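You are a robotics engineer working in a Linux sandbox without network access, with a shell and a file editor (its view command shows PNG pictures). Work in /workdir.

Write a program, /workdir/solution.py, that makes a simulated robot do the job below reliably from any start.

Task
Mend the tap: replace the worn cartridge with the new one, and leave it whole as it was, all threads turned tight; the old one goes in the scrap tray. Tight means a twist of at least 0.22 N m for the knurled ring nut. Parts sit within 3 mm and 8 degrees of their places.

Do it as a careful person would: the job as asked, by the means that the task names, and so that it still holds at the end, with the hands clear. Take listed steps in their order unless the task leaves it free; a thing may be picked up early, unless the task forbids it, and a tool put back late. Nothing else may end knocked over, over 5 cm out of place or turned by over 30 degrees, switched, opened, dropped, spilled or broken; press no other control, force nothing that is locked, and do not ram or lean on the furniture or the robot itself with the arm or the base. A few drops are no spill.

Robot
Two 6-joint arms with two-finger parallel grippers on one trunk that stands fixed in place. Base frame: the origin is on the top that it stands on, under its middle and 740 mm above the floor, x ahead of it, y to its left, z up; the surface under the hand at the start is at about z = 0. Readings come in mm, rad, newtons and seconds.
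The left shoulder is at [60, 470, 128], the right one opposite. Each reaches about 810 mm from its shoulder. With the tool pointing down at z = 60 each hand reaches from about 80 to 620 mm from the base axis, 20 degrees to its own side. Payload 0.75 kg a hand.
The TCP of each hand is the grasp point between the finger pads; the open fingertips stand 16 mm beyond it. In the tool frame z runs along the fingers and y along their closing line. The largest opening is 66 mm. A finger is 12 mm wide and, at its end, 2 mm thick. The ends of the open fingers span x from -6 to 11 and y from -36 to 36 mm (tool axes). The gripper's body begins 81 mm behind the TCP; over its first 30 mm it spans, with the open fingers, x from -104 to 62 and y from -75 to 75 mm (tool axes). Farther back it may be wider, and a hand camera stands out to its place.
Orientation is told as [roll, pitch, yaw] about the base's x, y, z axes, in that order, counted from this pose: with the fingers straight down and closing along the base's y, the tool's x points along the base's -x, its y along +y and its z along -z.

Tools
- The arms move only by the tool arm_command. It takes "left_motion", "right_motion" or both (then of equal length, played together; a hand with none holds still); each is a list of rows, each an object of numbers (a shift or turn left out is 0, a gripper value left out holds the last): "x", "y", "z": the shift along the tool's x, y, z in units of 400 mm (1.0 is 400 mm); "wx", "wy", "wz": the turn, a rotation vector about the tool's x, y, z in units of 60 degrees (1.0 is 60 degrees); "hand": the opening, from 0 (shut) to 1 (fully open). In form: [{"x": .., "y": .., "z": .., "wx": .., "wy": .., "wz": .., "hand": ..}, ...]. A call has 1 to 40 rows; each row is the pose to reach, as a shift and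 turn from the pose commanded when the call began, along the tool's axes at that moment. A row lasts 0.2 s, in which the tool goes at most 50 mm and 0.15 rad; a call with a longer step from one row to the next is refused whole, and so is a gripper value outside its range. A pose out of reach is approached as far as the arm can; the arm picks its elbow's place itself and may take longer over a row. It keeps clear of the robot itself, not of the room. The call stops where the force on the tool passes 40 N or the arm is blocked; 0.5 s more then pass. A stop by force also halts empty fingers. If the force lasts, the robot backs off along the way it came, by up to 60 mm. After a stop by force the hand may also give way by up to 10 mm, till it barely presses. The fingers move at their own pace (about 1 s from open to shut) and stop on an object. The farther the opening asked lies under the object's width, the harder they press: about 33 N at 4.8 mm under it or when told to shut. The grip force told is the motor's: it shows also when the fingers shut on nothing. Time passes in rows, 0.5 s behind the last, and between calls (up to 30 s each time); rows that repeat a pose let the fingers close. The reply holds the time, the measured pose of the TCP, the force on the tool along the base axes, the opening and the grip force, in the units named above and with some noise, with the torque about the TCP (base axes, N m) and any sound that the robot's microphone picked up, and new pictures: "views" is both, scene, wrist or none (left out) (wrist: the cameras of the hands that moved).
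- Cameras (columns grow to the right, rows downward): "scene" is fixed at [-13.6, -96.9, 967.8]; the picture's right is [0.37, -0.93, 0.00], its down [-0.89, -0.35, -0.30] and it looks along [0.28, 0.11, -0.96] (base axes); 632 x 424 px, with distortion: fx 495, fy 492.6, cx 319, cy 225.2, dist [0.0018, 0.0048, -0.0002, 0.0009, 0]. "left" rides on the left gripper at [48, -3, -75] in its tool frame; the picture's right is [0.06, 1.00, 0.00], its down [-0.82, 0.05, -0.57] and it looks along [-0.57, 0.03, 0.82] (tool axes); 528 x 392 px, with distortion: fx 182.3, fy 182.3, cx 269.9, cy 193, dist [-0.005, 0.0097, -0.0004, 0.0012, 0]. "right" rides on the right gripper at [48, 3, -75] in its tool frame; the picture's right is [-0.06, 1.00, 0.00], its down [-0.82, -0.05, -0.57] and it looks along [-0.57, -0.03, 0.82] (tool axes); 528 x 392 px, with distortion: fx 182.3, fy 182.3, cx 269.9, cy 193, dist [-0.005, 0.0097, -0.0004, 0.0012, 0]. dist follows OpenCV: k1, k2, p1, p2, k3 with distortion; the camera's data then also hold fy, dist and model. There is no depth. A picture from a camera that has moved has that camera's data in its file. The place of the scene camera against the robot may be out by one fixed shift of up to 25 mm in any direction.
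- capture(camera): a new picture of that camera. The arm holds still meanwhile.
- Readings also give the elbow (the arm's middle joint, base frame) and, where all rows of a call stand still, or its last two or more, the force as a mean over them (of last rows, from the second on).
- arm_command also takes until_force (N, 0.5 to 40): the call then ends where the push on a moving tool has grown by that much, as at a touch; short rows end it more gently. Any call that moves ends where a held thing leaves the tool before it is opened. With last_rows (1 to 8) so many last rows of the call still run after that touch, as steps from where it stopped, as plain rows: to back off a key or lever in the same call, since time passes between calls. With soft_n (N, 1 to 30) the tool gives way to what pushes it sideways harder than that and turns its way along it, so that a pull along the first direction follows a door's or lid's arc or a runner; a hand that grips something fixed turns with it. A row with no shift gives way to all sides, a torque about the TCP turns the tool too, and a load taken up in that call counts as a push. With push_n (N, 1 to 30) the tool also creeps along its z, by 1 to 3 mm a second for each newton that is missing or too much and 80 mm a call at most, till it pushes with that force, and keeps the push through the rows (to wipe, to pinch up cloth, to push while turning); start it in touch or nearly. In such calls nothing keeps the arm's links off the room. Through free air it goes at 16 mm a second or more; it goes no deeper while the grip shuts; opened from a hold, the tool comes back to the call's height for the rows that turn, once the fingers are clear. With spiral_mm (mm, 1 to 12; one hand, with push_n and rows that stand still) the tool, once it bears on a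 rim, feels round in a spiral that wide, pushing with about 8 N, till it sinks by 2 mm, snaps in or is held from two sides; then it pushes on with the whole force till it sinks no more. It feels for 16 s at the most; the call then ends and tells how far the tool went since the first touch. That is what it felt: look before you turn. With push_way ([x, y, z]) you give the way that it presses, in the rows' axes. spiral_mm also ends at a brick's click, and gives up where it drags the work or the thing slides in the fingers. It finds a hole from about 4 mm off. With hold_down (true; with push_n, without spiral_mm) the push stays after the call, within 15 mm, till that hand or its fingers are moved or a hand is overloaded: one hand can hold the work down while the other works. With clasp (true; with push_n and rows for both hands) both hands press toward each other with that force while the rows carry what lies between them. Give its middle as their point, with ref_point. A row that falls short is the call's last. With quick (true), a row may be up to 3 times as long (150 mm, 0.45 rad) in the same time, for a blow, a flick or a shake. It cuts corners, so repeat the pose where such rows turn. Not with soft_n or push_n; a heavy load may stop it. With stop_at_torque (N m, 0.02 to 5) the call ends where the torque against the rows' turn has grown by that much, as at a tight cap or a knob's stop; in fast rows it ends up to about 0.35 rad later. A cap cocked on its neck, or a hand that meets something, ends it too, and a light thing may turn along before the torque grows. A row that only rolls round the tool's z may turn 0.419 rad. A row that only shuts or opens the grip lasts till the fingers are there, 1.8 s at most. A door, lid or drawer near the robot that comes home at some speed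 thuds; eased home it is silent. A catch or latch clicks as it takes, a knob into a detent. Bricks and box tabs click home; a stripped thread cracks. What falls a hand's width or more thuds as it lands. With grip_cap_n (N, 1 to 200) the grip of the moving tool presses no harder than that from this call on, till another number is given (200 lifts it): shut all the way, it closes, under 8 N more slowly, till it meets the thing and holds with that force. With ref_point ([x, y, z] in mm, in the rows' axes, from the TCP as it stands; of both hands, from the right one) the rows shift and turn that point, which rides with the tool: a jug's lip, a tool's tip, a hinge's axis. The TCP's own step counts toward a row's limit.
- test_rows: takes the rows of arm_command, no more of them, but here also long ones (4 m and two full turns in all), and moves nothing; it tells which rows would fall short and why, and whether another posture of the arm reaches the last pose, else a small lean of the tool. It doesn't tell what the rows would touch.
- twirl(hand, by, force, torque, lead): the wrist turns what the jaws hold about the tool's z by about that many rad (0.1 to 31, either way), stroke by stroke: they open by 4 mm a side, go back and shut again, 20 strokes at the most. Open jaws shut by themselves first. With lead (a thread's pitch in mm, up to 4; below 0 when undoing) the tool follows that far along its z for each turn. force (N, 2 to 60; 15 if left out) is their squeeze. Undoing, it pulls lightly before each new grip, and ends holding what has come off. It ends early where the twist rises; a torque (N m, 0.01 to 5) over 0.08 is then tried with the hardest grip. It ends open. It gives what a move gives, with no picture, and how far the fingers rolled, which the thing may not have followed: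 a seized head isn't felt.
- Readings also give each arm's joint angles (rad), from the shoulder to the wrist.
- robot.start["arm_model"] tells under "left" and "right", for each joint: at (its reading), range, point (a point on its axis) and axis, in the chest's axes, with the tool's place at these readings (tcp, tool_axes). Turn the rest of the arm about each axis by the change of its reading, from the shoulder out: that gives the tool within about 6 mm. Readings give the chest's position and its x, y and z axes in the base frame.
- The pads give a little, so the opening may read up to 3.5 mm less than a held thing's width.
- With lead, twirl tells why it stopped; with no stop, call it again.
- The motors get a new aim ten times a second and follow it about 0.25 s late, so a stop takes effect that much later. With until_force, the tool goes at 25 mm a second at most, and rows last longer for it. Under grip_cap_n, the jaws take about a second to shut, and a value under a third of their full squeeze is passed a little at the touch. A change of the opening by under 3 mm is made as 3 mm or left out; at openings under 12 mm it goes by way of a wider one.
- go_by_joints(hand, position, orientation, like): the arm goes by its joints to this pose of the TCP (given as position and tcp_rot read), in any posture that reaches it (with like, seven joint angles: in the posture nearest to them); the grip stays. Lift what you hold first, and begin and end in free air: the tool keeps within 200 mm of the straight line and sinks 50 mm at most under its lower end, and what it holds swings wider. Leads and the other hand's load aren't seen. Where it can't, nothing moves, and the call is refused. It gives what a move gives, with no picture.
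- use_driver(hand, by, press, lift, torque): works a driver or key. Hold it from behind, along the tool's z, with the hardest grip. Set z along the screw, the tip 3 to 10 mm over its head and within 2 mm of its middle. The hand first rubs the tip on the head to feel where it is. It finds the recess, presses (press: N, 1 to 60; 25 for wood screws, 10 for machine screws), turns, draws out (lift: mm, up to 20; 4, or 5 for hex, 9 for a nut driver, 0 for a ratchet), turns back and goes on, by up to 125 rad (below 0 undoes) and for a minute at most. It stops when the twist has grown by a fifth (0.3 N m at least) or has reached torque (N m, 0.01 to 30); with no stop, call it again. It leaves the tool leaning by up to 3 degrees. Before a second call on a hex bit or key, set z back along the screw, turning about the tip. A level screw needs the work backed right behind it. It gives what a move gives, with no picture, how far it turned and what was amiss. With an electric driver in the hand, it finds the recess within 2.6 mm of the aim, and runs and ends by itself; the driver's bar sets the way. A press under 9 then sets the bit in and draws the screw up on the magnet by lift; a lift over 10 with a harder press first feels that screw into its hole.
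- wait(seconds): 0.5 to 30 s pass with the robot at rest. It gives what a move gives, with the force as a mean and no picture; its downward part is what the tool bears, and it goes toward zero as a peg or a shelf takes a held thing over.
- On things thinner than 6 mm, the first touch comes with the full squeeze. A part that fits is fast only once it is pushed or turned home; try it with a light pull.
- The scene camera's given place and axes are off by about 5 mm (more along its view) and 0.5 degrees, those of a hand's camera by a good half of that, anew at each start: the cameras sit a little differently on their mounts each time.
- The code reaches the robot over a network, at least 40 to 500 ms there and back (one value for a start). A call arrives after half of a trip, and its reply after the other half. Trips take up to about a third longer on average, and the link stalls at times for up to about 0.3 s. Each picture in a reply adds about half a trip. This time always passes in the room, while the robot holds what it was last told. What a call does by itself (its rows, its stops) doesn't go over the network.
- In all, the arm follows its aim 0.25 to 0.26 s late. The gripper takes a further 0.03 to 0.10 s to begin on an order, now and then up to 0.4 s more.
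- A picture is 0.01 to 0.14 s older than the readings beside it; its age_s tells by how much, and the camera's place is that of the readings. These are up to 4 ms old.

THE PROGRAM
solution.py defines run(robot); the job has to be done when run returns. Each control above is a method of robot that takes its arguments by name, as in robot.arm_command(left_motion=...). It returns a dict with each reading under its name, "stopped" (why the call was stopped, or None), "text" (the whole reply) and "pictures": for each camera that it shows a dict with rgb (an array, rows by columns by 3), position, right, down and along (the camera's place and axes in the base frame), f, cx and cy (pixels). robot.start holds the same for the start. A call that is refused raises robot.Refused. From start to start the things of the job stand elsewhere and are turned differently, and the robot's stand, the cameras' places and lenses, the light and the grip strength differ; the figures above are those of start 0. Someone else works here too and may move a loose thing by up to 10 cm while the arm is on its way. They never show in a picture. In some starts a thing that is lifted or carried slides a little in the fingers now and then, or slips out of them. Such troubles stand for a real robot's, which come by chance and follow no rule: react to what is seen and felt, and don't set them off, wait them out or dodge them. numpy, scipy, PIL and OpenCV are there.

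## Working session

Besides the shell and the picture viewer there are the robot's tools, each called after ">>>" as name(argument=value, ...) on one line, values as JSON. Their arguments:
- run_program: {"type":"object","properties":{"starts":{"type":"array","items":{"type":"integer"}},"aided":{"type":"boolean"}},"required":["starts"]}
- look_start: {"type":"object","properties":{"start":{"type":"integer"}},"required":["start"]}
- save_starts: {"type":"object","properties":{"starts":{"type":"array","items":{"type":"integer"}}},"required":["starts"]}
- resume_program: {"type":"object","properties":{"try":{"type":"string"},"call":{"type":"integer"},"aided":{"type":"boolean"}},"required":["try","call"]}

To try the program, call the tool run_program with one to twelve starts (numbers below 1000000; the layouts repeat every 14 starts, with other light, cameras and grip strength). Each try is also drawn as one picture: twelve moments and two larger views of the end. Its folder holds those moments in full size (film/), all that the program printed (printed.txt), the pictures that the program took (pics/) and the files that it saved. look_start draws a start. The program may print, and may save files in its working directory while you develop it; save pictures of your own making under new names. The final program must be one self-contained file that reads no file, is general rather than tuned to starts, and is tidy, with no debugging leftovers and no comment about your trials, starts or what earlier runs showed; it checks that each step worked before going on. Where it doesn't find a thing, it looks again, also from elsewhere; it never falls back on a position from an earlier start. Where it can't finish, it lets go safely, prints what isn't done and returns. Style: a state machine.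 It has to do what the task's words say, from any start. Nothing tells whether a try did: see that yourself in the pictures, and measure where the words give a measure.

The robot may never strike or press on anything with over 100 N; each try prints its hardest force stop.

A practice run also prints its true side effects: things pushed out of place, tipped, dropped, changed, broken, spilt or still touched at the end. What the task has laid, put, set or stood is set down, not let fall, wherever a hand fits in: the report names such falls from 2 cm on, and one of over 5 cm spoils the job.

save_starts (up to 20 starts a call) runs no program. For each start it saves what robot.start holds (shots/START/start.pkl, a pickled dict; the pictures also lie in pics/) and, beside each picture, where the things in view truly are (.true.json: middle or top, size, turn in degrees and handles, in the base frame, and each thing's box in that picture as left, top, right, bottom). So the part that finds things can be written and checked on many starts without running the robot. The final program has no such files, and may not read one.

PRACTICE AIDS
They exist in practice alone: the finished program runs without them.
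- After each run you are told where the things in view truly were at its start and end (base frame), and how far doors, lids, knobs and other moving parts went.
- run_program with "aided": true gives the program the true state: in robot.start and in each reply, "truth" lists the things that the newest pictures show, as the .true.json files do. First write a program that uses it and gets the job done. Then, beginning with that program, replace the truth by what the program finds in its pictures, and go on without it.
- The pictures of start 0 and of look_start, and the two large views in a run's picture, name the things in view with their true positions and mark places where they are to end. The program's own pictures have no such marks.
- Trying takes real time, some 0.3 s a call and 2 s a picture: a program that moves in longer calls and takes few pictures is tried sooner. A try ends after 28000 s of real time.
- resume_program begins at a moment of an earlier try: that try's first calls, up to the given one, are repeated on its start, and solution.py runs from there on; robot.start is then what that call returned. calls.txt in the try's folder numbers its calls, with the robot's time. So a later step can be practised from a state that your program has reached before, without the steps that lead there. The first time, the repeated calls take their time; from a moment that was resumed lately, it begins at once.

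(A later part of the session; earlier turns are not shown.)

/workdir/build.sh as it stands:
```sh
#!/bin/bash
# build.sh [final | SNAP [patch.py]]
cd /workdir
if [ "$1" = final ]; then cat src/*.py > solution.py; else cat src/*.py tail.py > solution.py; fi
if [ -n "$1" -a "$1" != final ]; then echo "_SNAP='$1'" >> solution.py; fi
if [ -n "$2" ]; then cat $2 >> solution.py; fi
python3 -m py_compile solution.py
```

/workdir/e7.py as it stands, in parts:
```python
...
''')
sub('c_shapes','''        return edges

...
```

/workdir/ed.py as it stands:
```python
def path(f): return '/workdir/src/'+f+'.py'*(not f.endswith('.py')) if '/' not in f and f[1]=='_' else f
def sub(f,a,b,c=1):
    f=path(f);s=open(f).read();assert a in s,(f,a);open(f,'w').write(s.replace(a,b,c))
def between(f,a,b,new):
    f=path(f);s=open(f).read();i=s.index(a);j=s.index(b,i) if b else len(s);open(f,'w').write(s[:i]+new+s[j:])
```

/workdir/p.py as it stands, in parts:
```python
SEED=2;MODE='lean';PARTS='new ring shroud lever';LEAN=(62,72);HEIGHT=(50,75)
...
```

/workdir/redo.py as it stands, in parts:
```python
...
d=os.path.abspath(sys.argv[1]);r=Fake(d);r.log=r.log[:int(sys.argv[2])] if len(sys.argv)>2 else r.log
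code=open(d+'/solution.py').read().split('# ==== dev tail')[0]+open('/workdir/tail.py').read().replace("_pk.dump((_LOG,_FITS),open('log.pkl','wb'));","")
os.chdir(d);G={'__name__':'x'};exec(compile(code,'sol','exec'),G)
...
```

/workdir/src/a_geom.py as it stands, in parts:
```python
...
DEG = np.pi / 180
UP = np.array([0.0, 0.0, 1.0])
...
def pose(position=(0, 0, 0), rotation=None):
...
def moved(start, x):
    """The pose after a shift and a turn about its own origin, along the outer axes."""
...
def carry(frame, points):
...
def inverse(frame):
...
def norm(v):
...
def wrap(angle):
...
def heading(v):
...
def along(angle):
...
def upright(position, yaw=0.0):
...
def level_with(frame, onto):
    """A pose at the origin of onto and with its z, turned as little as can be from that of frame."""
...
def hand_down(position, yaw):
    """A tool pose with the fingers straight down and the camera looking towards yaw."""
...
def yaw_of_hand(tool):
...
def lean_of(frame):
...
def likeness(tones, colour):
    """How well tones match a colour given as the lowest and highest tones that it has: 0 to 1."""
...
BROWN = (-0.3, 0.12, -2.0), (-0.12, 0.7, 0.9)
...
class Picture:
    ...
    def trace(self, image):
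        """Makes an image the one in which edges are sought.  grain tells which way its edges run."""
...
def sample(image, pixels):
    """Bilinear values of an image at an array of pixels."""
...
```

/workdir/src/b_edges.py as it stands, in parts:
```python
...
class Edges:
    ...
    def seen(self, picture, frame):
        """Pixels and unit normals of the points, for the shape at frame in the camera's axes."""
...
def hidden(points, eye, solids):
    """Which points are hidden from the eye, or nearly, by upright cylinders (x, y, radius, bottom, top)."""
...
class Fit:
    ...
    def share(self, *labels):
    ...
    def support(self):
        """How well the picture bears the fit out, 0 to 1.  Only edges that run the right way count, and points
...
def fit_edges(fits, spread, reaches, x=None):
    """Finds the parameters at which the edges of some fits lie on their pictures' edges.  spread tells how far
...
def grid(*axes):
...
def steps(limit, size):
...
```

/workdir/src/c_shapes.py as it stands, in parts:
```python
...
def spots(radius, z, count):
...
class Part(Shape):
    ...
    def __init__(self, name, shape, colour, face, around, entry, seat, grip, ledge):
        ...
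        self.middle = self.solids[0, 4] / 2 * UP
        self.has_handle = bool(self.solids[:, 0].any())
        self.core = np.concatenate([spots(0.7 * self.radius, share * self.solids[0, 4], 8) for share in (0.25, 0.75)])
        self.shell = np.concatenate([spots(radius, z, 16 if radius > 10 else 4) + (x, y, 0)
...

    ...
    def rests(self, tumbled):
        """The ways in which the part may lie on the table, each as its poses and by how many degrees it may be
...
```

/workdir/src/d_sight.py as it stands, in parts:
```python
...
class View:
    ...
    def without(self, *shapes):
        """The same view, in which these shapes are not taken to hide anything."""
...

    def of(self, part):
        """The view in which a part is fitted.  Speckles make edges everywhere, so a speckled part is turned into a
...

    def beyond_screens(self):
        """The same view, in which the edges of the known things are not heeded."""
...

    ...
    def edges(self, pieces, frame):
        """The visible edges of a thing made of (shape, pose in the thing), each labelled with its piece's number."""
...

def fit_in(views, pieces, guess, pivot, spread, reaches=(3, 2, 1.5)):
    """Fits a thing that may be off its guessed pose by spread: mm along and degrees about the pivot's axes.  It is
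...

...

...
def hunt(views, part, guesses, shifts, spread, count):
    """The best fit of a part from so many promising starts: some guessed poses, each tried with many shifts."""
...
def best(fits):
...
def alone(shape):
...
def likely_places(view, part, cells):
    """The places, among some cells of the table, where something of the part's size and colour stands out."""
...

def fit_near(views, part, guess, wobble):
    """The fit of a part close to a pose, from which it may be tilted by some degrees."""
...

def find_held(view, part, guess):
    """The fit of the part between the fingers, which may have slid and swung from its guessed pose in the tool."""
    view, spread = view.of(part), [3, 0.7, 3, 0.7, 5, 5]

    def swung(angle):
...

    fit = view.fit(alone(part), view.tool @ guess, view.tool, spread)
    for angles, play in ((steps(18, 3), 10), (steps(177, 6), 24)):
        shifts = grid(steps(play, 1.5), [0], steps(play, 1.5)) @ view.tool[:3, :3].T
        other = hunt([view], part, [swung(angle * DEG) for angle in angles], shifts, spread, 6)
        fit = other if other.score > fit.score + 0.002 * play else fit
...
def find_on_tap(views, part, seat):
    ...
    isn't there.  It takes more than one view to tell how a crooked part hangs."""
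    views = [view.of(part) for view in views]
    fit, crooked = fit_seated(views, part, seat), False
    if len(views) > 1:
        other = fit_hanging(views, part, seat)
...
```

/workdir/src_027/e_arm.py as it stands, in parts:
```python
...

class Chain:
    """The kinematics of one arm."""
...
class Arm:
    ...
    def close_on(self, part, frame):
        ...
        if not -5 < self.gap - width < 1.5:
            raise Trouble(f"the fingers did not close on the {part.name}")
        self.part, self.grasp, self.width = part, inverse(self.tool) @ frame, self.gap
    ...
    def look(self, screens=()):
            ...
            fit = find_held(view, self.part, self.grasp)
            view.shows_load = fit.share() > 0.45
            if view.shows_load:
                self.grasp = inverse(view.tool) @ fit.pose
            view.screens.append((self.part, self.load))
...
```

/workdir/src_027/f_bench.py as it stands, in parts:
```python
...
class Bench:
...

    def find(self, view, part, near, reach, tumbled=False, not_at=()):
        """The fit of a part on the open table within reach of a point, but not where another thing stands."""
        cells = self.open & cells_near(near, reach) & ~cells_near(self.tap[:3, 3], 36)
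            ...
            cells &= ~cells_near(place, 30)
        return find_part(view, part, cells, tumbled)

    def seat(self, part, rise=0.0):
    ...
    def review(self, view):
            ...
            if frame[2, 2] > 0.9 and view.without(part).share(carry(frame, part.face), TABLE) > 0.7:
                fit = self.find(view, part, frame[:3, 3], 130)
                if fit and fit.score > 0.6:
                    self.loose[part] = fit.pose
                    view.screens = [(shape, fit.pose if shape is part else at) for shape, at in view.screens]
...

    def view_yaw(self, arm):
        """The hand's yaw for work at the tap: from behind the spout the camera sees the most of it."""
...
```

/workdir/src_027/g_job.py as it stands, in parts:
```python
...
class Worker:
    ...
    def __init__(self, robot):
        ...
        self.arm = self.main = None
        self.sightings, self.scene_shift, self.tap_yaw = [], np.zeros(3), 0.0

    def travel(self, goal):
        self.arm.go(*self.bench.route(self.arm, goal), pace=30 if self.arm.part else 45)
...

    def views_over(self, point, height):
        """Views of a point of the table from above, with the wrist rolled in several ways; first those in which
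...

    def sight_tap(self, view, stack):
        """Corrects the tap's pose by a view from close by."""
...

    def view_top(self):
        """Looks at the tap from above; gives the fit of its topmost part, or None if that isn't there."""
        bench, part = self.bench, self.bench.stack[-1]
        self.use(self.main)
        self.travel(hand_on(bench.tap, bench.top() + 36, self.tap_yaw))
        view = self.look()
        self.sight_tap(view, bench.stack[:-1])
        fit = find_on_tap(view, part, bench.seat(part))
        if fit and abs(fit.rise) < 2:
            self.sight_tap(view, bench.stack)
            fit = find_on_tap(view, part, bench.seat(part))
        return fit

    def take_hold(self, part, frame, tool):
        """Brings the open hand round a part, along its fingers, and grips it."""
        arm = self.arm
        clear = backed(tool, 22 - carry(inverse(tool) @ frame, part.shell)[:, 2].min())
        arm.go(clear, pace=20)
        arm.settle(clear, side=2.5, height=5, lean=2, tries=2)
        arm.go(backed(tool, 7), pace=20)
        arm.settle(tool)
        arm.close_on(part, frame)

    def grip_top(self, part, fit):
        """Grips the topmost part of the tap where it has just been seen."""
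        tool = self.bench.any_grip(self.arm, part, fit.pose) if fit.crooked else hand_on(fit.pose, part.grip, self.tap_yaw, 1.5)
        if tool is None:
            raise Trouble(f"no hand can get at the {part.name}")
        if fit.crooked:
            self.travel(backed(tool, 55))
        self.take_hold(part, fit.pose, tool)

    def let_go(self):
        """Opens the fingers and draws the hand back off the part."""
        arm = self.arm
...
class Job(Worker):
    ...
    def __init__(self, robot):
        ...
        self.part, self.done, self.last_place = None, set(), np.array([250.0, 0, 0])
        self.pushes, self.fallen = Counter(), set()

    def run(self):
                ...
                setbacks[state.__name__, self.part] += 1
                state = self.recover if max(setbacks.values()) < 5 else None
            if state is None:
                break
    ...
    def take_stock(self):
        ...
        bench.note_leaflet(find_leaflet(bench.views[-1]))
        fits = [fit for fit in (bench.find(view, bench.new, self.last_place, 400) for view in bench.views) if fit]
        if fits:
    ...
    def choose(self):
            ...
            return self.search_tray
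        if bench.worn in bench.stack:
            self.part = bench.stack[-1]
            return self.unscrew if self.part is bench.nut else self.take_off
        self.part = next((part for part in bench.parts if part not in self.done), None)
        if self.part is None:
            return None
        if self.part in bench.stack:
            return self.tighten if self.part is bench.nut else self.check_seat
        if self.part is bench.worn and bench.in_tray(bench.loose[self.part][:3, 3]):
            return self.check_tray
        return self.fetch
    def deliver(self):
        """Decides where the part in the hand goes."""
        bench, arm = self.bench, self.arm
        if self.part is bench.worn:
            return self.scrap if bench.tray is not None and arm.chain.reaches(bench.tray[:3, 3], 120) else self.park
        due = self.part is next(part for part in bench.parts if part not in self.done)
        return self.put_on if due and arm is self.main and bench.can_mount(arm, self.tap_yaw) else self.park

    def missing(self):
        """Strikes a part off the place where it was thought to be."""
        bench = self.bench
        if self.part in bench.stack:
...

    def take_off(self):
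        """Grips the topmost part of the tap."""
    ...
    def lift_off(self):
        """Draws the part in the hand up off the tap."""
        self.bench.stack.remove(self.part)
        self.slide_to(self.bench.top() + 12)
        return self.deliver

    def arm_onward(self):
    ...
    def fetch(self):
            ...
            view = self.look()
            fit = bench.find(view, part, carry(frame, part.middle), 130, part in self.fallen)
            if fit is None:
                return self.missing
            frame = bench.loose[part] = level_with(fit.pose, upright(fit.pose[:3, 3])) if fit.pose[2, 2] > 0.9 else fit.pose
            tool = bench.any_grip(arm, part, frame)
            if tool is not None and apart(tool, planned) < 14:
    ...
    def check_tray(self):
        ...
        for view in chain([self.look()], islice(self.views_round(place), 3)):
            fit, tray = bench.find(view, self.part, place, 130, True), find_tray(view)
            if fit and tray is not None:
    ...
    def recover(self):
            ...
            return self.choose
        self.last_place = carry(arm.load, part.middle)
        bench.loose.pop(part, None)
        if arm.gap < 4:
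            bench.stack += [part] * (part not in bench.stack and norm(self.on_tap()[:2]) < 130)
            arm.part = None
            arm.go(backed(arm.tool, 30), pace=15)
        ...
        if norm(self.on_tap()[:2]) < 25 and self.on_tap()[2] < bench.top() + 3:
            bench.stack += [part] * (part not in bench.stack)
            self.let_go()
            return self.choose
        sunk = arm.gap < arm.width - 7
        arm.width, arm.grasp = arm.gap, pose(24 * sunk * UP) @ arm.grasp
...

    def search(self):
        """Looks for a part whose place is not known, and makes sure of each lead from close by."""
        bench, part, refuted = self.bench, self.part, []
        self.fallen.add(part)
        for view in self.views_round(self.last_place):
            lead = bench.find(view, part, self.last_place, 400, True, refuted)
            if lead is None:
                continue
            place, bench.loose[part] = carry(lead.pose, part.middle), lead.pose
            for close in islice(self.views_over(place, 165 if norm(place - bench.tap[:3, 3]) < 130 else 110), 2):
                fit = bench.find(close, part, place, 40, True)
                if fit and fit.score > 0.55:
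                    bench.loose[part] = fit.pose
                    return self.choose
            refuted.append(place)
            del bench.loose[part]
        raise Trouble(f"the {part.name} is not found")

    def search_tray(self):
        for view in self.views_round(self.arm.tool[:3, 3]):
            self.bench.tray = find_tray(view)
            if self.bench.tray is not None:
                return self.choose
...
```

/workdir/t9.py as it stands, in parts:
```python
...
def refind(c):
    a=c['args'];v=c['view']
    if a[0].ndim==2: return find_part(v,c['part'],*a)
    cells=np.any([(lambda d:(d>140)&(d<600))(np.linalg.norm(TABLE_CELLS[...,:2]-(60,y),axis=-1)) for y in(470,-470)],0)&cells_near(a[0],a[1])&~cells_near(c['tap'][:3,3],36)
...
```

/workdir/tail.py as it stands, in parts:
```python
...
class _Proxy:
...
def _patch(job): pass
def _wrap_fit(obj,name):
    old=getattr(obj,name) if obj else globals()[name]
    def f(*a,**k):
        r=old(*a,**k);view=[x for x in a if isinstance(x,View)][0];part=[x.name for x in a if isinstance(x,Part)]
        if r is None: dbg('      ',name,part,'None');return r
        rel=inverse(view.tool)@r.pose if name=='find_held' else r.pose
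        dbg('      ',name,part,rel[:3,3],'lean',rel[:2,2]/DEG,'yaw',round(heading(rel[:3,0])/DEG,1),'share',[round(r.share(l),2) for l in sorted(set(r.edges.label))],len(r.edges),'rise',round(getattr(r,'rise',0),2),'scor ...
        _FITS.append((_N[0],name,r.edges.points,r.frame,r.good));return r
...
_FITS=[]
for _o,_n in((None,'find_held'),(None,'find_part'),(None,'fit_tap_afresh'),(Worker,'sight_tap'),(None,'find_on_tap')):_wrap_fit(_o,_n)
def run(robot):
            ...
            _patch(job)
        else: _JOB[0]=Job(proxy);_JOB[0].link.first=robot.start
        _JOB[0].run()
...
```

View /workdir/v/a.png

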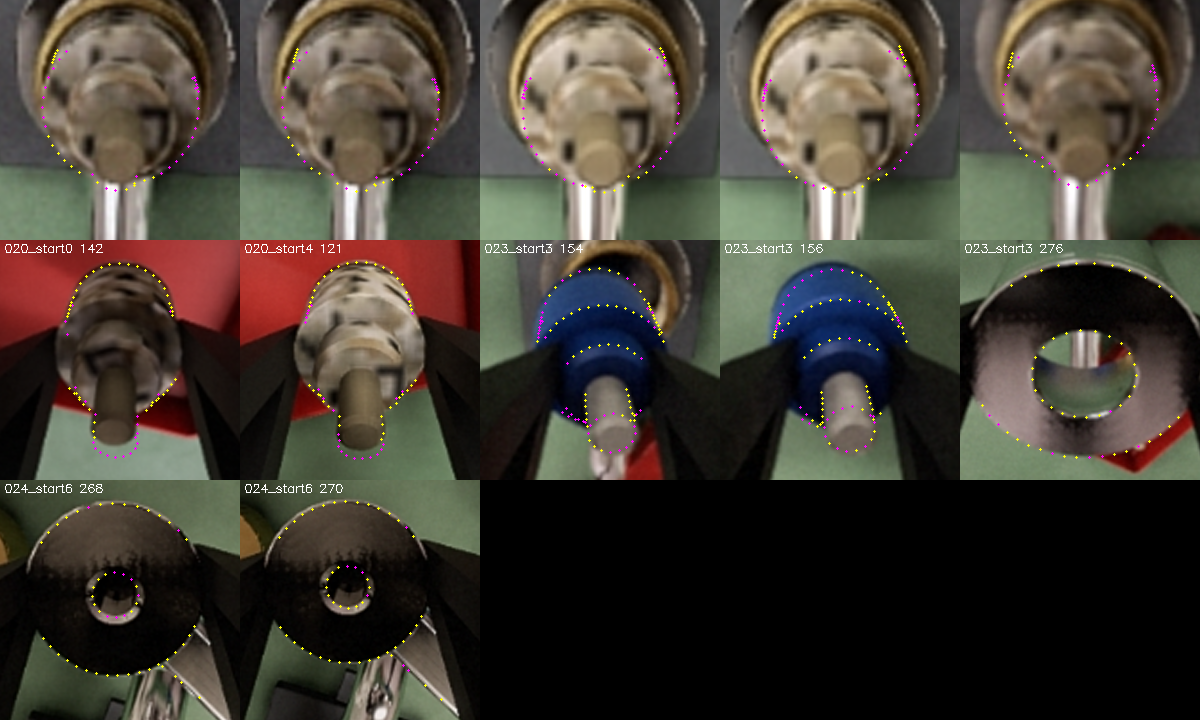

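```bash
cd /workdir && cat > e8.py <<'E'
from ed import *
between('d_sight','    def of(self, part):','    def beyond_screens','''    def in_white(self, colour):
        """The same view, in which what has a colour is white, and only silhouettes count as edges."""
        view = copy.copy(self)
        view.picture, view.silhouettes = copy.copy(self.picture), True
        view.picture.trace(np.dstack([40 * likeness(self.picture.tones, colour)] * 3))
        return view

''')
sub('d_sight','''def fit_in(views,''','''def views_of(part, views):
    """The views in which a part is fitted.  Speckles make edges everywhere, so then the silhouette is fitted too."""
    views = [view.without(part) for view in views]
    return views + [view.in_white(part.colour) for view in views if part.speckled]


def fit_in(views,''')
sub('c_shapes','''        self.has_handle = bool(self.solids[:, 0].any())
''','''        self.has_handle, self.speckled = bool(self.solids[:, 0].any()), colour is BROWN
''')
between('d_sight','def fit_near(','def find_held(','''def fit_about(views, part, guesses, wobble):
    """The fit of a part that lies about at one of some poses, from which it may be tilted by some degrees."""
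    spread = [3, 3, 2, wobble, wobble, 5]
    fit = hunt(views, part, guesses, grid(steps(10, 2), steps(10, 2), [0.0, 7.0][:1 + (wobble > 1)]), spread, 3)
    fit = hunt(views, part, [fit.pose], grid(steps(4, 1), steps(4, 1), steps(6, 3)), spread, 8)
    fit.score *= 1 - 0.02 * wobble
    return fit


def find_part(views, part, cells, tumbled):
    """The best fit of a part on some cells of the table, upright unless it has tumbled; None if there is none."""
    places = likely_places(views[0].without(part).beyond_screens(), part, cells)
    views = [view.beyond_screens() for view in views_of(part, views)]
    return best(fit_about(views, part, pose(place) @ rests, wobble) for place in places for rests, wobble in part.rests(tumbled))


def find_again(view, part, frame):
    """The fit of a part near the pose at which it was last seen."""
    views = [each.beyond_screens() for each in views_of(part, [view])]
    return fit_about(views, part, [frame], 0.7 if lean_of(frame) < 5 * DEG else 3)


''')
sub('d_sight','''    view, spread = view.of(part), [3, 0.7, 3, 0.7, 5, 5]
''','''    views, spread = views_of(part, [view]), [3, 0.7, 3, 0.7, 5, 5]
''')
sub('d_sight','fit = view.fit(alone(part), view.tool @ guess, view.tool, spread)','fit = fit_in(views, alone(part), view.tool @ guess, view.tool, spread)')
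sub('d_sight','hunt([view], part, [swung','hunt(views, part, [swung')
sub('d_sight','''    views = [view.of(part) for view in views]
    fit, crooked = fit_seated(views, part, seat), False
    if len(views) > 1:''','''    several, views = len(views) > 1, views_of(part, views)
    fit, crooked = fit_seated(views, part, seat), False
    if several:''')
sub('e_arm','''class Chain:''','''class Miss(Trouble):
    """The fingers did not find a part as it was seen."""


class Chain:''')
sub('e_arm','raise Trouble(f"the fingers did not close on','raise Miss(f"the fingers did not close on')
sub('e_arm','''            view.shows_load = fit.share() > 0.45
            if view.shows_load:
''','''            if fit.score > 0.35:
''')
sub('f_bench','''    def find(self, view, part, near, reach, tumbled=False, not_at=()):
        """The fit of a part on the open table within reach of a point, but not where another thing stands."""''','''    def find(self, views, part, near, reach, least=0.5, tumbled=False, not_at=()):
        """The fit of a part on the open table within reach of a point, but not where another thing stands; None if
        none has the least score."""''')
sub('f_bench','''        return find_part(view, part, cells, tumbled)
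''','''        fit = find_part(views, part, cells, tumbled)
        return fit if fit and fit.score > least else None
''')
sub('f_bench','''                fit = self.find(view, part, frame[:3, 3], 130)
                if fit and fit.score > 0.6:
''','''                fit = self.find([view], part, frame[:3, 3], 130)
                if fit:
''')
sub('f_bench','''    def view_yaw(self, arm):''','''    def viewpoints(self, arm, point, heights, backs):
        """Up to three tool poses, well apart in yaw, from which the camera sees a point.  They are at one of some
        heights over it and drawn back by one of some distances; the first that is named is liked best."""
        bearing, chosen = heading(point - arm.chain.shoulder), []
        height, back, roll = grid(heights, backs, steps(2.6, 0.2)).T
        tools = np.array([hand_down(point + up * UP, bearing + yaw) @ pose((x, 0, 0)) for up, x, yaw in zip(height, back, roll)])
        merits = -0.2 * np.abs(height - heights[0]) - 0.2 * np.abs(back - backs[0]) - np.abs(roll)
        for shape, frame in self.things() if point[2] < 50 else ():
            if shape not in self.loose:
                points = carry(inverse(frame), point + spots(20, 15, 6))
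                merits -= [60 * hidden(points, carry(inverse(frame) @ tool, arm.stated_mount[:3, 3]), shape.solids).mean() for tool in tools]
        for _ in range(3):
            nearest = np.min([np.full(len(roll), 1.8)] + [np.abs(wrap(bearing + roll - yaw_of_hand(tool))) for tool in chosen], 0)
            tool = self.best_pose(arm, tools[nearest > 0.5], (merits + 25 * nearest)[nearest > 0.5], hand_points(), least=15)
            chosen += [] if tool is None else [tool]
        return chosen

    def view_yaw(self, arm):''')
sub('g_job','''        self.sightings, self.scene_shift, self.tap_yaw = [], np.zeros(3), 0.0
''','''        self.sightings, self.scene_shift, self.tap_yaw = [], np.zeros(3), 0.0
        self.fallen = set()
''')
between('g_job','    def views_over(','    def sight_tap(','''    def views_over(self, point, heights, backs):
        """Views of a point of the table from several sides."""
        point = point * [1, 1, 0]
        for arm in sorted(self.arms, key=lambda each: each.chain.distance(point) - 120 * (each is self.arm)):
            tools = self.bench.viewpoints(arm, point, heights, backs) if arm.chain.reaches(point, 100) else []
            if tools:
                self.use(arm)
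                for tool in tools:
                    self.travel(tool)
                    yield self.look()
                return

    def views_round(self, place):
        """Views of the table from more and more places, beginning near a point."""
        yield from self.views_over(place, [215], [0, 50])
        for arm in self.arms:
            self.stand_aside(arm)
        yield self.scene_view()
        for point in sorted(grid([330, 150], [-280, -90, 90, 280], [0.0]), key=lambda each: norm(each - place)):
            yield from self.views_over(point, [215], [0, 50])

''')
between('g_job','    def view_top(','    def take_hold(','''    def view_top(self):
        """Looks at the tap from above; gives the fit of its topmost part, or None if that isn't there."""
        bench, part = self.bench, self.bench.stack[-1]
        self.use(self.main)
        if part in self.fallen:
            return self.inspect_top()
        self.travel(hand_on(bench.tap, bench.top() + 36, self.tap_yaw))
        view = self.look()
        self.sight_tap(view, bench.stack[:-1])
        fit = find_on_tap([view], part, bench.seat(part))
        if fit.score < (0.1 if part.speckled else 0.5):
            return self.inspect_top()
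        if abs(fit.rise) < 2:
            self.sight_tap(view, bench.stack)
            fit = find_on_tap([view], part, bench.seat(part))
        return fit

    def inspect_top(self):
        """The same from several sides, for a part that may hang on the tap anyhow."""
        bench, part, sights = self.bench, self.bench.stack[-1], []
        top = carry(bench.tap, bench.top() * UP)
        sides = sorted(bench.viewpoints(self.arm, top, [52], [60, 30]), key=self.arm.chain.roll_of)
        for tool in sides + [hand_on(bench.tap, bench.top() + 52, self.tap_yaw)]:
            self.travel(tool)
            view = self.look()
            self.sight_tap(view, bench.stack[:-1])
            sights.append((view, bench.tap))
        for view, tap in sights:
            view.place, view.tool = (bench.tap @ inverse(tap) @ frame for frame in (view.place, view.tool))
            view.screens = bench.things()
        fit = find_on_tap([view for view, _ in sights[::-1]], part, bench.seat(part))
        return fit if fit.score > (0.25 if part.speckled else 0.4) else None

''')
sub('g_job','''        arm.close_on(part, frame)

    def grip_top''','''        arm.close_on(part, frame)
        self.fallen.discard(part)

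    def grip_top''')
sub('g_job','''        self.pushes, self.fallen = Counter(), set()
''','''        self.pushes, self.duds = Counter(), []
''')
sub('g_job','''                state = self.recover if max(setbacks.values()) < 5 else None
''','''                state = None if max(setbacks.values()) > 4 else self.doubt if isinstance(trouble, Miss) else self.recover
''')
sub('g_job','bench.find(view, bench.new, self.last_place, 400)','bench.find([view], bench.new, self.last_place, 400, 0.3)')
between('g_job','''        if bench.worn in bench.stack:
''','''        if self.part in bench.stack:
            return self.tighten''','''        self.part = next((part for part in bench.parts if part not in self.done), None)
        if self.part is None:
            return None
        if bench.stack and bench.stack[-1] not in (self.done | {self.part}) - {bench.worn}:
            self.part = bench.stack[-1]
            return self.unscrew if self.part is bench.nut else self.take_off
''')
between('g_job','    def missing(','    def take_off(','''    def strike_off(self):
        """Forgets the place where the present part was thought to be."""
        bench = self.bench
        if self.part in bench.stack:
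            bench.stack.remove(self.part)
        self.last_place = carry(bench.loose.pop(self.part, bench.tap), self.part.middle)

    def missing(self):
        self.strike_off()
        raise Trouble(f"the {self.part.name} is not where it was")

    def doubt(self):
        """After a grip that has failed, has the part looked at more closely; what fails again was not the part."""
        if self.part in self.fallen or self.part in self.bench.loose:
            self.strike_off()
            self.duds += [self.last_place] * (self.part in self.fallen and self.arm.gap < 4)
        self.fallen.add(self.part)
        return self.recover

''')
sub('g_job','''        self.bench.stack.remove(self.part)
        self.slide_to(self.bench.top() + 12)
        return self.deliver
''','''        bench, arm = self.bench, self.arm
        bench.stack.remove(self.part)
        if arm.load[2, 2] > np.cos(7 * DEG):
            self.slide_to(bench.top() + 12)
        else:
            arm.go(pose((bench.top() + 12 - carry(arm.load, self.part.shell)[:, 2].min()) * UP) @ arm.tool, pace=5)
            self.look()
        return self.deliver
''')
sub('g_job','''            fit = bench.find(view, part, carry(frame, part.middle), 130, part in self.fallen)
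            if fit is None:
                return self.missing
            frame = bench.loose[part] = level_with(fit.pose, upright(fit.pose[:3, 3])) if fit.pose[2, 2] > 0.9 else fit.pose
''','''            fit = find_again(view, part, bench.loose[part])
            if fit.score < 0.45:
                fit = bench.find([view], part, frame[:3, 3], 130)
            if fit is None:
                return self.missing
            frame = bench.loose[part] = level_with(fit.pose, upright(fit.pose[:3, 3])) if fit.pose[2, 2] > 0.99 else fit.pose
''')
sub('g_job','bench.find(view, self.part, place, 130, True)','bench.find([view], self.part, place, 130, 0.4, True)')
sub('g_job','''        self.last_place = carry(arm.load, part.middle)
        bench.loose.pop(part, None)
        if arm.gap < 4:
''','''        self.last_place = carry(arm.load, part.middle)
        bench.loose.pop(part, None)
        if arm.gap < 4:
            self.fallen.add(part)
''')
sub('g_job','''            bench.stack += [part] * (part not in bench.stack)
            self.let_go()
''','''            bench.stack += [part] * (part not in bench.stack)
            self.fallen.add(part)
            self.let_go()
''')
between('g_job','    def search(self):','    def search_tray(','''    def search(self):
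        """Looks for a part whose place is not known, and makes sure of each lead from close by."""
        bench, part, tried, fits = self.bench, self.part, list(self.duds), []
        self.fallen.add(part)
        for view in self.views_round(self.last_place):
            lead = bench.find([view], part, self.last_place, 450, 0.3, True, tried)
            if lead:
                place, bench.loose[part] = carry(lead.pose, part.middle), lead.pose
                close = list(self.views_over(place, [95, 130, 170], [20, 60, -20]))
                del bench.loose[part]
                tried.append(place)
                fits += filter(None, [close and bench.find(close, part, place, 40, 0.35, True)])
                if fits and best(fits).score > 0.5:
                    break
        if not fits:
            bench.stack.append(part)
            self.duds.clear()
            raise Trouble(f"the {part.name} is not found on the table")
        bench.loose[part] = best(fits).pose
        return self.choose

''')
E
python3 e8.py && ./build.sh && python3 lint.py && cat > chaos.py <<'E'
# dev: lets parts fall now and then during the real job.  SEED, DROPS = indices of the deliveries at which it does
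def _patch(job):
    rng=np.random.default_rng(SEED);bench=job.bench;real=job.deliver;S=dict(n=-1,last=None,had=set())
    def deliver():
        p,arm=job.part,job.arm;key=(p.name.split()[0],bench.worn in job.done)
        if key in S['had'] or -arm.grasp[2,2]<0.97 or f'{key[0]}{int(key[1])}' not in DROPS.split() or arm is not job.main: return real()
        S['had'].add(key)
        for k in range(500):
            off=rng.uniform(*OFF)*along(rng.uniform(0,6.3));lean=rng.uniform(*LEAN)*DEG
            tool=pose(off)@bench.mounting(arm,bench.top()+10,job.tap_yaw)
            tool=moved(tool,np.r_[0,0,0,lean*along(rng.uniform(0,6.3))])
            tool=pose((bench.top()+rng.uniform(10,16)-carry(tool@arm.grasp,p.shell)[:,2].min())*UP)@tool
            if bench.best_pose(arm,[tool],[0],hand_points(),least=8) is not None: break
        job.travel(tool)
        arm.open(min(66,arm.width+8));arm.send([np.zeros(6)]*6);arm.send([np.zeros(6)],0);arm.part=p
        print(f'Dropped {p.name} off {norm(off):.0f} lean {lean/DEG:.0f}');return job.recover
    job.deliver=deliver
E
python3 - <<'E'
from ed import *
sub('/workdir/tail.py',"else: _JOB[0]=Job(proxy);_JOB[0].link.first=robot.start","else: _JOB[0]=Job(proxy);_JOB[0].link.first=robot.start;_patch(_JOB[0])")
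sub('/workdir/tail.py',"view=[x for x in a if isinstance(x,View)][0];","view=[x for x in a if isinstance(x,(View,list))][0];nv=len(view) if isinstance(view,list) else 1;view=view[0] if isinstance(view,list) else view;")
sub('/workdir/tail.py',"'lean',rel[:2,2]/DEG,","'axis',(rel[:3,2]*100).round(),f'{nv}v',")
sub('/workdir/tail.py',"round(float(getattr(r,'score',0)),2))","round(float(getattr(r,'score',0)),2),_true(part))")
sub('/workdir/tail.py',"def _wrap_fit(","def _true(p):\n    t=p and next((t for k,t in _TRUTH.items() if p[0].split()[0 if 'cart' in p[0] else -1] in k),None);return ('TRUE',t['centre'],t['tilt']) if t else ''\ndef _wrap_fit(")
sub('/workdir/tail.py',"(None,'find_part'),","(None,'find_part'),(None,'find_again'),")
E
cat > ch.sh <<'E'
#!/bin/bash
# ch.sh SNAP "settings"
(echo "$2"; cat chaos.py) > p.py; ./build.sh "$1" p.py
E
chmod +x ch.sh; grep -n "shows_load" src/*.py; cat > t14.py <<'E'
from t9 import *
import time,sys
from multiprocessing import Pool
def one(k):
    c=C[k];t=time.time();f=refind(c);t=time.time()-t
    tr=c['true'];mid=f and carry(f.pose,(c['part'].shell.min(0)+c['part'].shell.max(0))/2)
    err=norm((mid-tr['centre'])[:2]) if f and tr else None
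    return c['id'],c['part'].name[:6],c['who'][:7],c['share'] and round(c['share'],2),f and (mid.round().astype(int).tolist(),int(np.arccos(f.pose[2,2].clip(-1,1))/DEG),round(float(f.score),2)),round(t,1),tr and (tr['centre'],tr['tilt']),err,f and draw(c['view'],f,label=c['id'])
C=[c for r in (sys.argv[1:] or ['*']) for c in cases('find_part',runs=r)]
with Pool(2) as p: R=p.map(one,range(len(C)),1)
good=[r for r in R if r[4] and (r[7] is None or r[7]<16 and abs(r[4][1]-r[6][1])<15)]
print(len(R),'cases',len(good),'good; lowest',sorted((r[4][2],r[0],r[1][:4],r[2][:5]) for r in good)[:14],'max t',max(r[5] for r in R))
odd=[r for r in R if not any(r is g for g in good) and (r[4] and r[4][2]>0.25 or r[3])]
for r in odd: print(*r[:7])
ims=[r[8] for r in odd if r[4]][:15]
if ims: sheet(ims)
E
sed -i 's/find_part(v,/find_part([v],/' t9.py; OMP_NUM_THREADS=1 python3 t14.py
```

```text
undefined self in top
undefined part in top
2103 lines; longest 141
106 cases 88 good; lowest [(0.41, '025_start10 221', 'shro', 'fetch'), (0.41, '025_start10 221', 'shro', 'revie'), (0.52, '026_start6 187', 'ring', 'searc'), (0.6, '023_start6 133', 'worn', 'check'), (0.6, '025_start1 144', 'worn', 'check'), (0.62, '025_start10 153', 'ring', 'fetch'), (0.62, '025_start2 418', 'leve', 'fetch'), (0.63, '025_start10 262', 'leve', 'fetch'), (0.63, '026_start6 190', 'ring', 'searc'), (0.64, '024_start6 234', 'leve', 'fetch'), (0.64, '025_start2 212', 'worn', 'fetch'), (0.65, '020_start0 133', 'worn', 'fetch'), (0.65, '024_start6 252', 'new ', 'revie'), (0.66, '020_start0 149', 'worn', 'check')] max t 11.1
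020_start0 315 shroud search 0.68 ([533, 83, 37], 139, 0.57) 6.8 ([213.0, 35.0, 123.0], 36)
020_start0 318 shroud fetch None ([238, 105, 29], 36, 0.55) 5.0 ([213.0, 35.0, 123.0], 36)
020_start0 321 shroud search 0.81 ([422, -225, 42], 48, 0.52) 6.0 ([213.0, 35.0, 123.0], 36)
020_start0 325 shroud search 0.54 ([420, -222, 43], 46, 0.52) 6.4 ([213.0, 35.0, 123.0], 36)
020_start0 332 shroud search None ([431, -201, 43], 131, 0.82) 7.6 ([212.0, 34.0, 123.0], 37)
020_start0 335 shroud search None ([259, 27, 42], 94, 0.58) 6.1 ([212.0, 34.0, 123.0], 37)
020_start0 338 shroud search None ([437, -192, 40], 133, 0.44) 5.7 ([212.0, 34.0, 123.0], 37)
020_start0 341 shroud search 0.65 ([345, -349, 39], 94, 0.41) 4.9 ([212.0, 34.0, 123.0], 37)
020_start0 344 shroud fetch None ([181, 52, 37], 107, 0.81) 5.0 ([212.0, 34.0, 123.0], 37)
020_start0 346 shroud search 0.96 ([277, 13, 24], 179, 0.51) 6.6 ([212.0, 34.0, 123.0], 37)
025_start7 116 ring n search None ([428, -189, 41], 48, 0.44) 8.6 ([216.0, -48.0, 110.0], 11)
025_start7 119 ring n search 0.62 ([175, -45, 29], 91, 0.39) 7.0 ([216.0, -48.0, 110.0], 11)
026_start6 192 ring n search 0.84 None 0.1 ([374.0, -186.0, 27.0], 131)
026_start6 194 ring n fetch 0.69 None 0.5 ([374.0, -186.0, 27.0], 131)
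028_start107 33 lever find 0.73 ([284, -242, 13], 179, 0.53) 8.7 ([290.0, -241.0, 13.0], 0)
```

View /workdir/v/a.png

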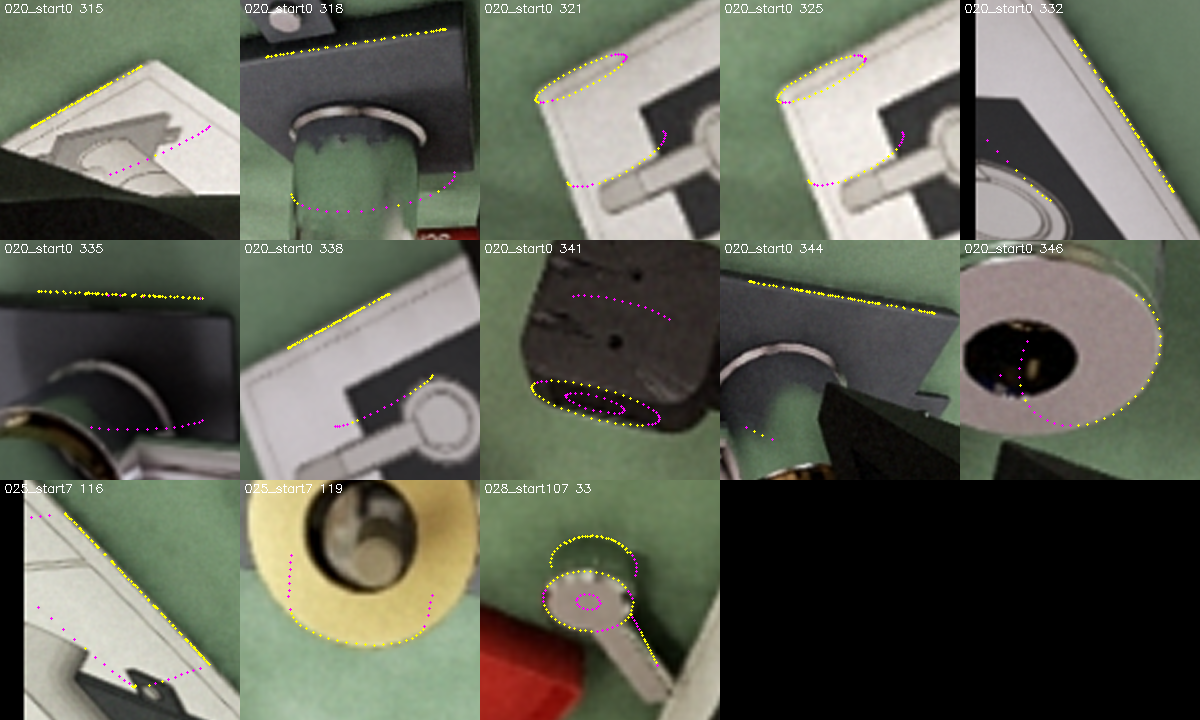

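```bash
cd /workdir && python3 - <<'E'
from ed import *
between('b_edges','    def support(self):','def fit_edges(','''    def support(self):
        """How well the picture bears the fit out, 0 to 1.  Only edges that run the right way count, points that
        fall together count as one, and edges that are all parallel count for little."""
        grain = sample(self.picture.grain, self.targets).reshape(-1, 2, 2)
        across = np.einsum("ni,nij,nj->n", self.normals, grain, self.normals) / (np.einsum("nii->n", grain) + 1e-6)
        _, cell, counts = np.unique(self.targets // 2.5, axis=0, return_inverse=True, return_counts=True)
        weights = self.good * np.clip((across - 0.7) / 0.2, 0, 1) / counts[cell.ravel()]
        least, most = np.linalg.eigvalsh(self.normals.T * weights @ self.normals)
        return float(weights.sum() / max(len(counts), 40) * min(1, 4 * least / (most + 1e-6)))


''')
E
OMP_NUM_THREADS=1 python3 t14.py; OMP_NUM_THREADS=1 python3 t19.py | grep -v start107 | head -30; ./ch.sh "" "SEED=1;DROPS='lever0 shroud0 ring0 worn0 new1 ring1 shroud1 lever1';OFF=(0,14);LEAN=(0,30)"
```

```text
106 cases 88 good; lowest [(0.41, '025_start10 221', 'shro', 'fetch'), (0.41, '025_start10 221', 'shro', 'revie'), (0.52, '026_start6 187', 'ring', 'searc'), (0.6, '023_start6 133', 'worn', 'check'), (0.6, '025_start1 144', 'worn', 'check'), (0.62, '025_start10 153', 'ring', 'fetch'), (0.62, '025_start2 418', 'leve', 'fetch'), (0.63, '025_start10 262', 'leve', 'fetch'), (0.63, '026_start6 190', 'ring', 'searc'), (0.64, '024_start6 234', 'leve', 'fetch'), (0.64, '025_start2 212', 'worn', 'fetch'), (0.65, '020_start0 133', 'worn', 'fetch'), (0.65, '024_start6 252', 'new ', 'revie'), (0.66, '020_start0 149', 'worn', 'check')] max t 11.4
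020_start0 315 shroud search 0.68 ([531, 85, 40], 127, 0.28) 6.5 ([213.0, 35.0, 123.0], 36)
020_start0 318 shroud fetch None ([116, 115, 32], 28, 0.29) 4.5 ([213.0, 35.0, 123.0], 36)
020_start0 321 shroud search 0.81 ([522, 93, 21], 0, 0.33) 5.8 ([213.0, 35.0, 123.0], 36)
020_start0 325 shroud search 0.54 ([406, -201, 26], 0, 0.24) 6.7 ([213.0, 35.0, 123.0], 36)
020_start0 332 shroud search None ([482, -79, 38], 87, 0.42) 7.8 ([212.0, 34.0, 123.0], 37)
020_start0 335 shroud search None ([256, 23, 27], 179, 0.28) 6.3 ([212.0, 34.0, 123.0], 37)
020_start0 341 shroud search 0.65 ([354, -346, 28], 179, 0.29) 4.9 ([212.0, 34.0, 123.0], 37)
020_start0 344 shroud fetch None ([178, 56, 37], 43, 0.29) 4.6 ([212.0, 34.0, 123.0], 37)
020_start0 346 shroud search 0.96 ([277, 13, 24], 179, 0.51) 6.1 ([212.0, 34.0, 123.0], 37)
025_start7 116 ring n search None ([450, -50, 33], 91, 0.37) 8.3 ([216.0, -48.0, 110.0], 11)
025_start7 119 ring n search 0.62 ([174, -46, 26], 91, 0.36) 6.7 ([216.0, -48.0, 110.0], 11)
026_start6 192 ring n search 0.84 None 0.1 ([374.0, -186.0, 27.0], 131)
026_start6 194 ring n fetch 0.69 None 0.5 ([374.0, -186.0, 27.0], 131)
028_start107 33 lever find 0.73 ([284, -242, 13], 179, 0.53) 8.2 ([290.0, -241.0, 13.0], 0)
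020_start0 313 shroud 0.15 13.0 ([213.0, 35.0, 123.0], 36)
025_start7 111 ring nut 0.39 7.2 ([216.0, -48.0, 110.0], 11)
lever 64 [[0.59 0.68 0.79 0.83 0.83]
 [0.   0.   0.   0.   0.  ]]
shroud 40 [[0.58 0.62 0.73 0.77 0.78]
 [0.   0.   0.   0.   0.  ]]
ring nut 51 [[0.59 0.64 0.71 0.74 0.83]
 [0.   0.   0.   0.   0.  ]]
worn cartridge 29 [[ 0.22  0.23  0.26  0.34  0.35]
 [-0.44 -0.24  0.11  0.66  1.89]]
new cartridge 19 [[0.56 0.57 0.69 0.74 0.75]
 [0.   0.   0.   0.   0.  ]]
023_start3 154 new cartridge 0.51 13.8 0.61
023_start3 156 new cartridge 0.54 15.1 0.58
023_start3 276 shroud 0.75 5.1 0.81
024_start6 268 lever 0.71 7.9 0.78
024_start6 270 lever 0.77 5.0 0.75
025_start8 121 worn cartridge 0.55 33.1 0.74
lever 41 [[0.52 0.62 0.74 0.8  0.88]
 [0.   0.   0.   1.41 7.88]]
shroud 42 [[0.71 0.74 0.8  0.85 0.89]
 [0.   0.   0.   3.31 5.08]]
ring nut 42 [[0.54 0.66 0.79 0.85 0.89]
 [0.   0.   0.   0.66 2.72]]
worn cartridge 22 [[ 0.54  0.55  0.57  0.62  0.66]
 [ 0.06  0.16  0.52  1.89 33.11]]
new cartridge 41 [[ 0.51  0.66  0.73  0.82  0.85]
 [ 0.    0.    0.    0.23 15.15]]
37.93437933921814
```

>>> run_program(starts=[4,3], aided=true)

```text
start 4: the program ran to its end; ended at 754 s after 287 calls; force stops 1, the hardest at 52 N; side effects: none; picture: runs/029_start4/film.png
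truly, at the start (base frame, mm): new cartridge middle [277.0, -227.0, 31.0], turned -170.0 degrees; chrome shroud middle [215.0, -50.0, 99.0], turned -90.0 degrees; tap lever middle [215.0, -82.0, 137.0], turned -90.0 degrees; scrap tray top [225.0, -400.0, 4.0], turned -90.0 degrees; scrap tray middle [225.0, -400.0, 15.0], turned -90.0 degrees
truly, at the end (base frame, mm): new cartridge middle [499.0, -153.0, 18.0], turned -167.0 degrees; knurled ring nut middle [190.0, -245.0, 14.0], turned 25.0 degrees; chrome shroud middle [115.0, -170.0, 21.0], turned -90.0 degrees; tap lever middle [354.0, -74.0, 13.0], turned -102.0 degrees; worn cartridge middle [204.0, -419.0, 22.0], turned -28.0 degrees; scrap tray top [225.0, -400.0, 4.0], turned -90.0 degrees; scrap tray middle [225.0, -400.0, 15.0], turned -90.0 degrees
Dropped lever off 7 lean 4
Setback: the lever is not where it was
Dropped shroud off 5 lean 2
Dropped ring nut off 2 lean 2
Setback: the ring nut slipped in the fingers
Dropped worn cartridge off 1 lean 1
Dropped new cartridge off 13 lean 3
Setback: the new cartridge is not where it was
Setback: no hand can get at the new cartridge
Setback: no hand can get at the new cartridge
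Setback: no hand can get at the new cartridge
Setback: no hand can get at the new cartridge
Setback: no hand can get at the new cartridge
Not done: these are not in their places: new cartridge, ring nut, shroud, lever.
cpu 164

start 3: the program ran to its end; ended at 2521 s after 547 calls; force stops 0; side effects: mixer worn was dropped, not set down; picture: runs/029_start3/film.png
truly, at the start (base frame, mm): new cartridge middle [107.0, 11.0, 31.0], turned -174.0 degrees; chrome shroud middle [215.0, 50.0, 99.0], turned -90.0 degrees; tap lever middle [215.0, 18.0, 137.0], turned -90.0 degrees; scrap tray top [264.0, -124.0, 4.0], turned 57.0 degrees; scrap tray middle [264.0, -124.0, 15.0], turned 57.0 degrees; mixer tap leaflet middle [584.0, -137.0, 133.0], turned -100.0 degrees
truly, at the end (base frame, mm): new cartridge middle [107.0, 11.0, 31.0], turned -174.0 degrees; knurled ring nut middle [132.0, 176.0, 14.0], turned -138.0 degrees; chrome shroud middle [340.0, 113.0, 21.0], turned -53.0 degrees; tap lever middle [280.0, -133.0, 17.0], turned 122.0 degrees; worn cartridge middle [250.0, 11.0, 28.0], turned -28.0 degrees; scrap tray top [277.0, -135.0, 4.0], turned 50.0 degrees; scrap tray middle [277.0, -135.0, 15.0], turned 50.0 degrees
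Dropped lever off 7 lean 4
Setback: the lever is not where it was
Dropped shroud off 6 lean 12
Dropped ring nut off 11 lean 10
Dropped worn cartridge off 6 lean 12
Setback: the worn cartridge is not where it was
Setback: the worn cartridge is not found on the table
Setback: the worn cartridge is not where it was
Setback: the worn cartridge is not found on the table
Setback: the worn cartridge is not where it was
Setback: no hand can get at the worn cartridge
Setback: no hand can get at the worn cartridge
Setback: no hand can get at the worn cartridge
Setback: no hand can get at the worn cartridge
Setback: no hand can get at the worn cartridge
Not done: these are not in their places: worn cartridge, new cartridge, ring nut, shroud, lever.
cpu 1348
```

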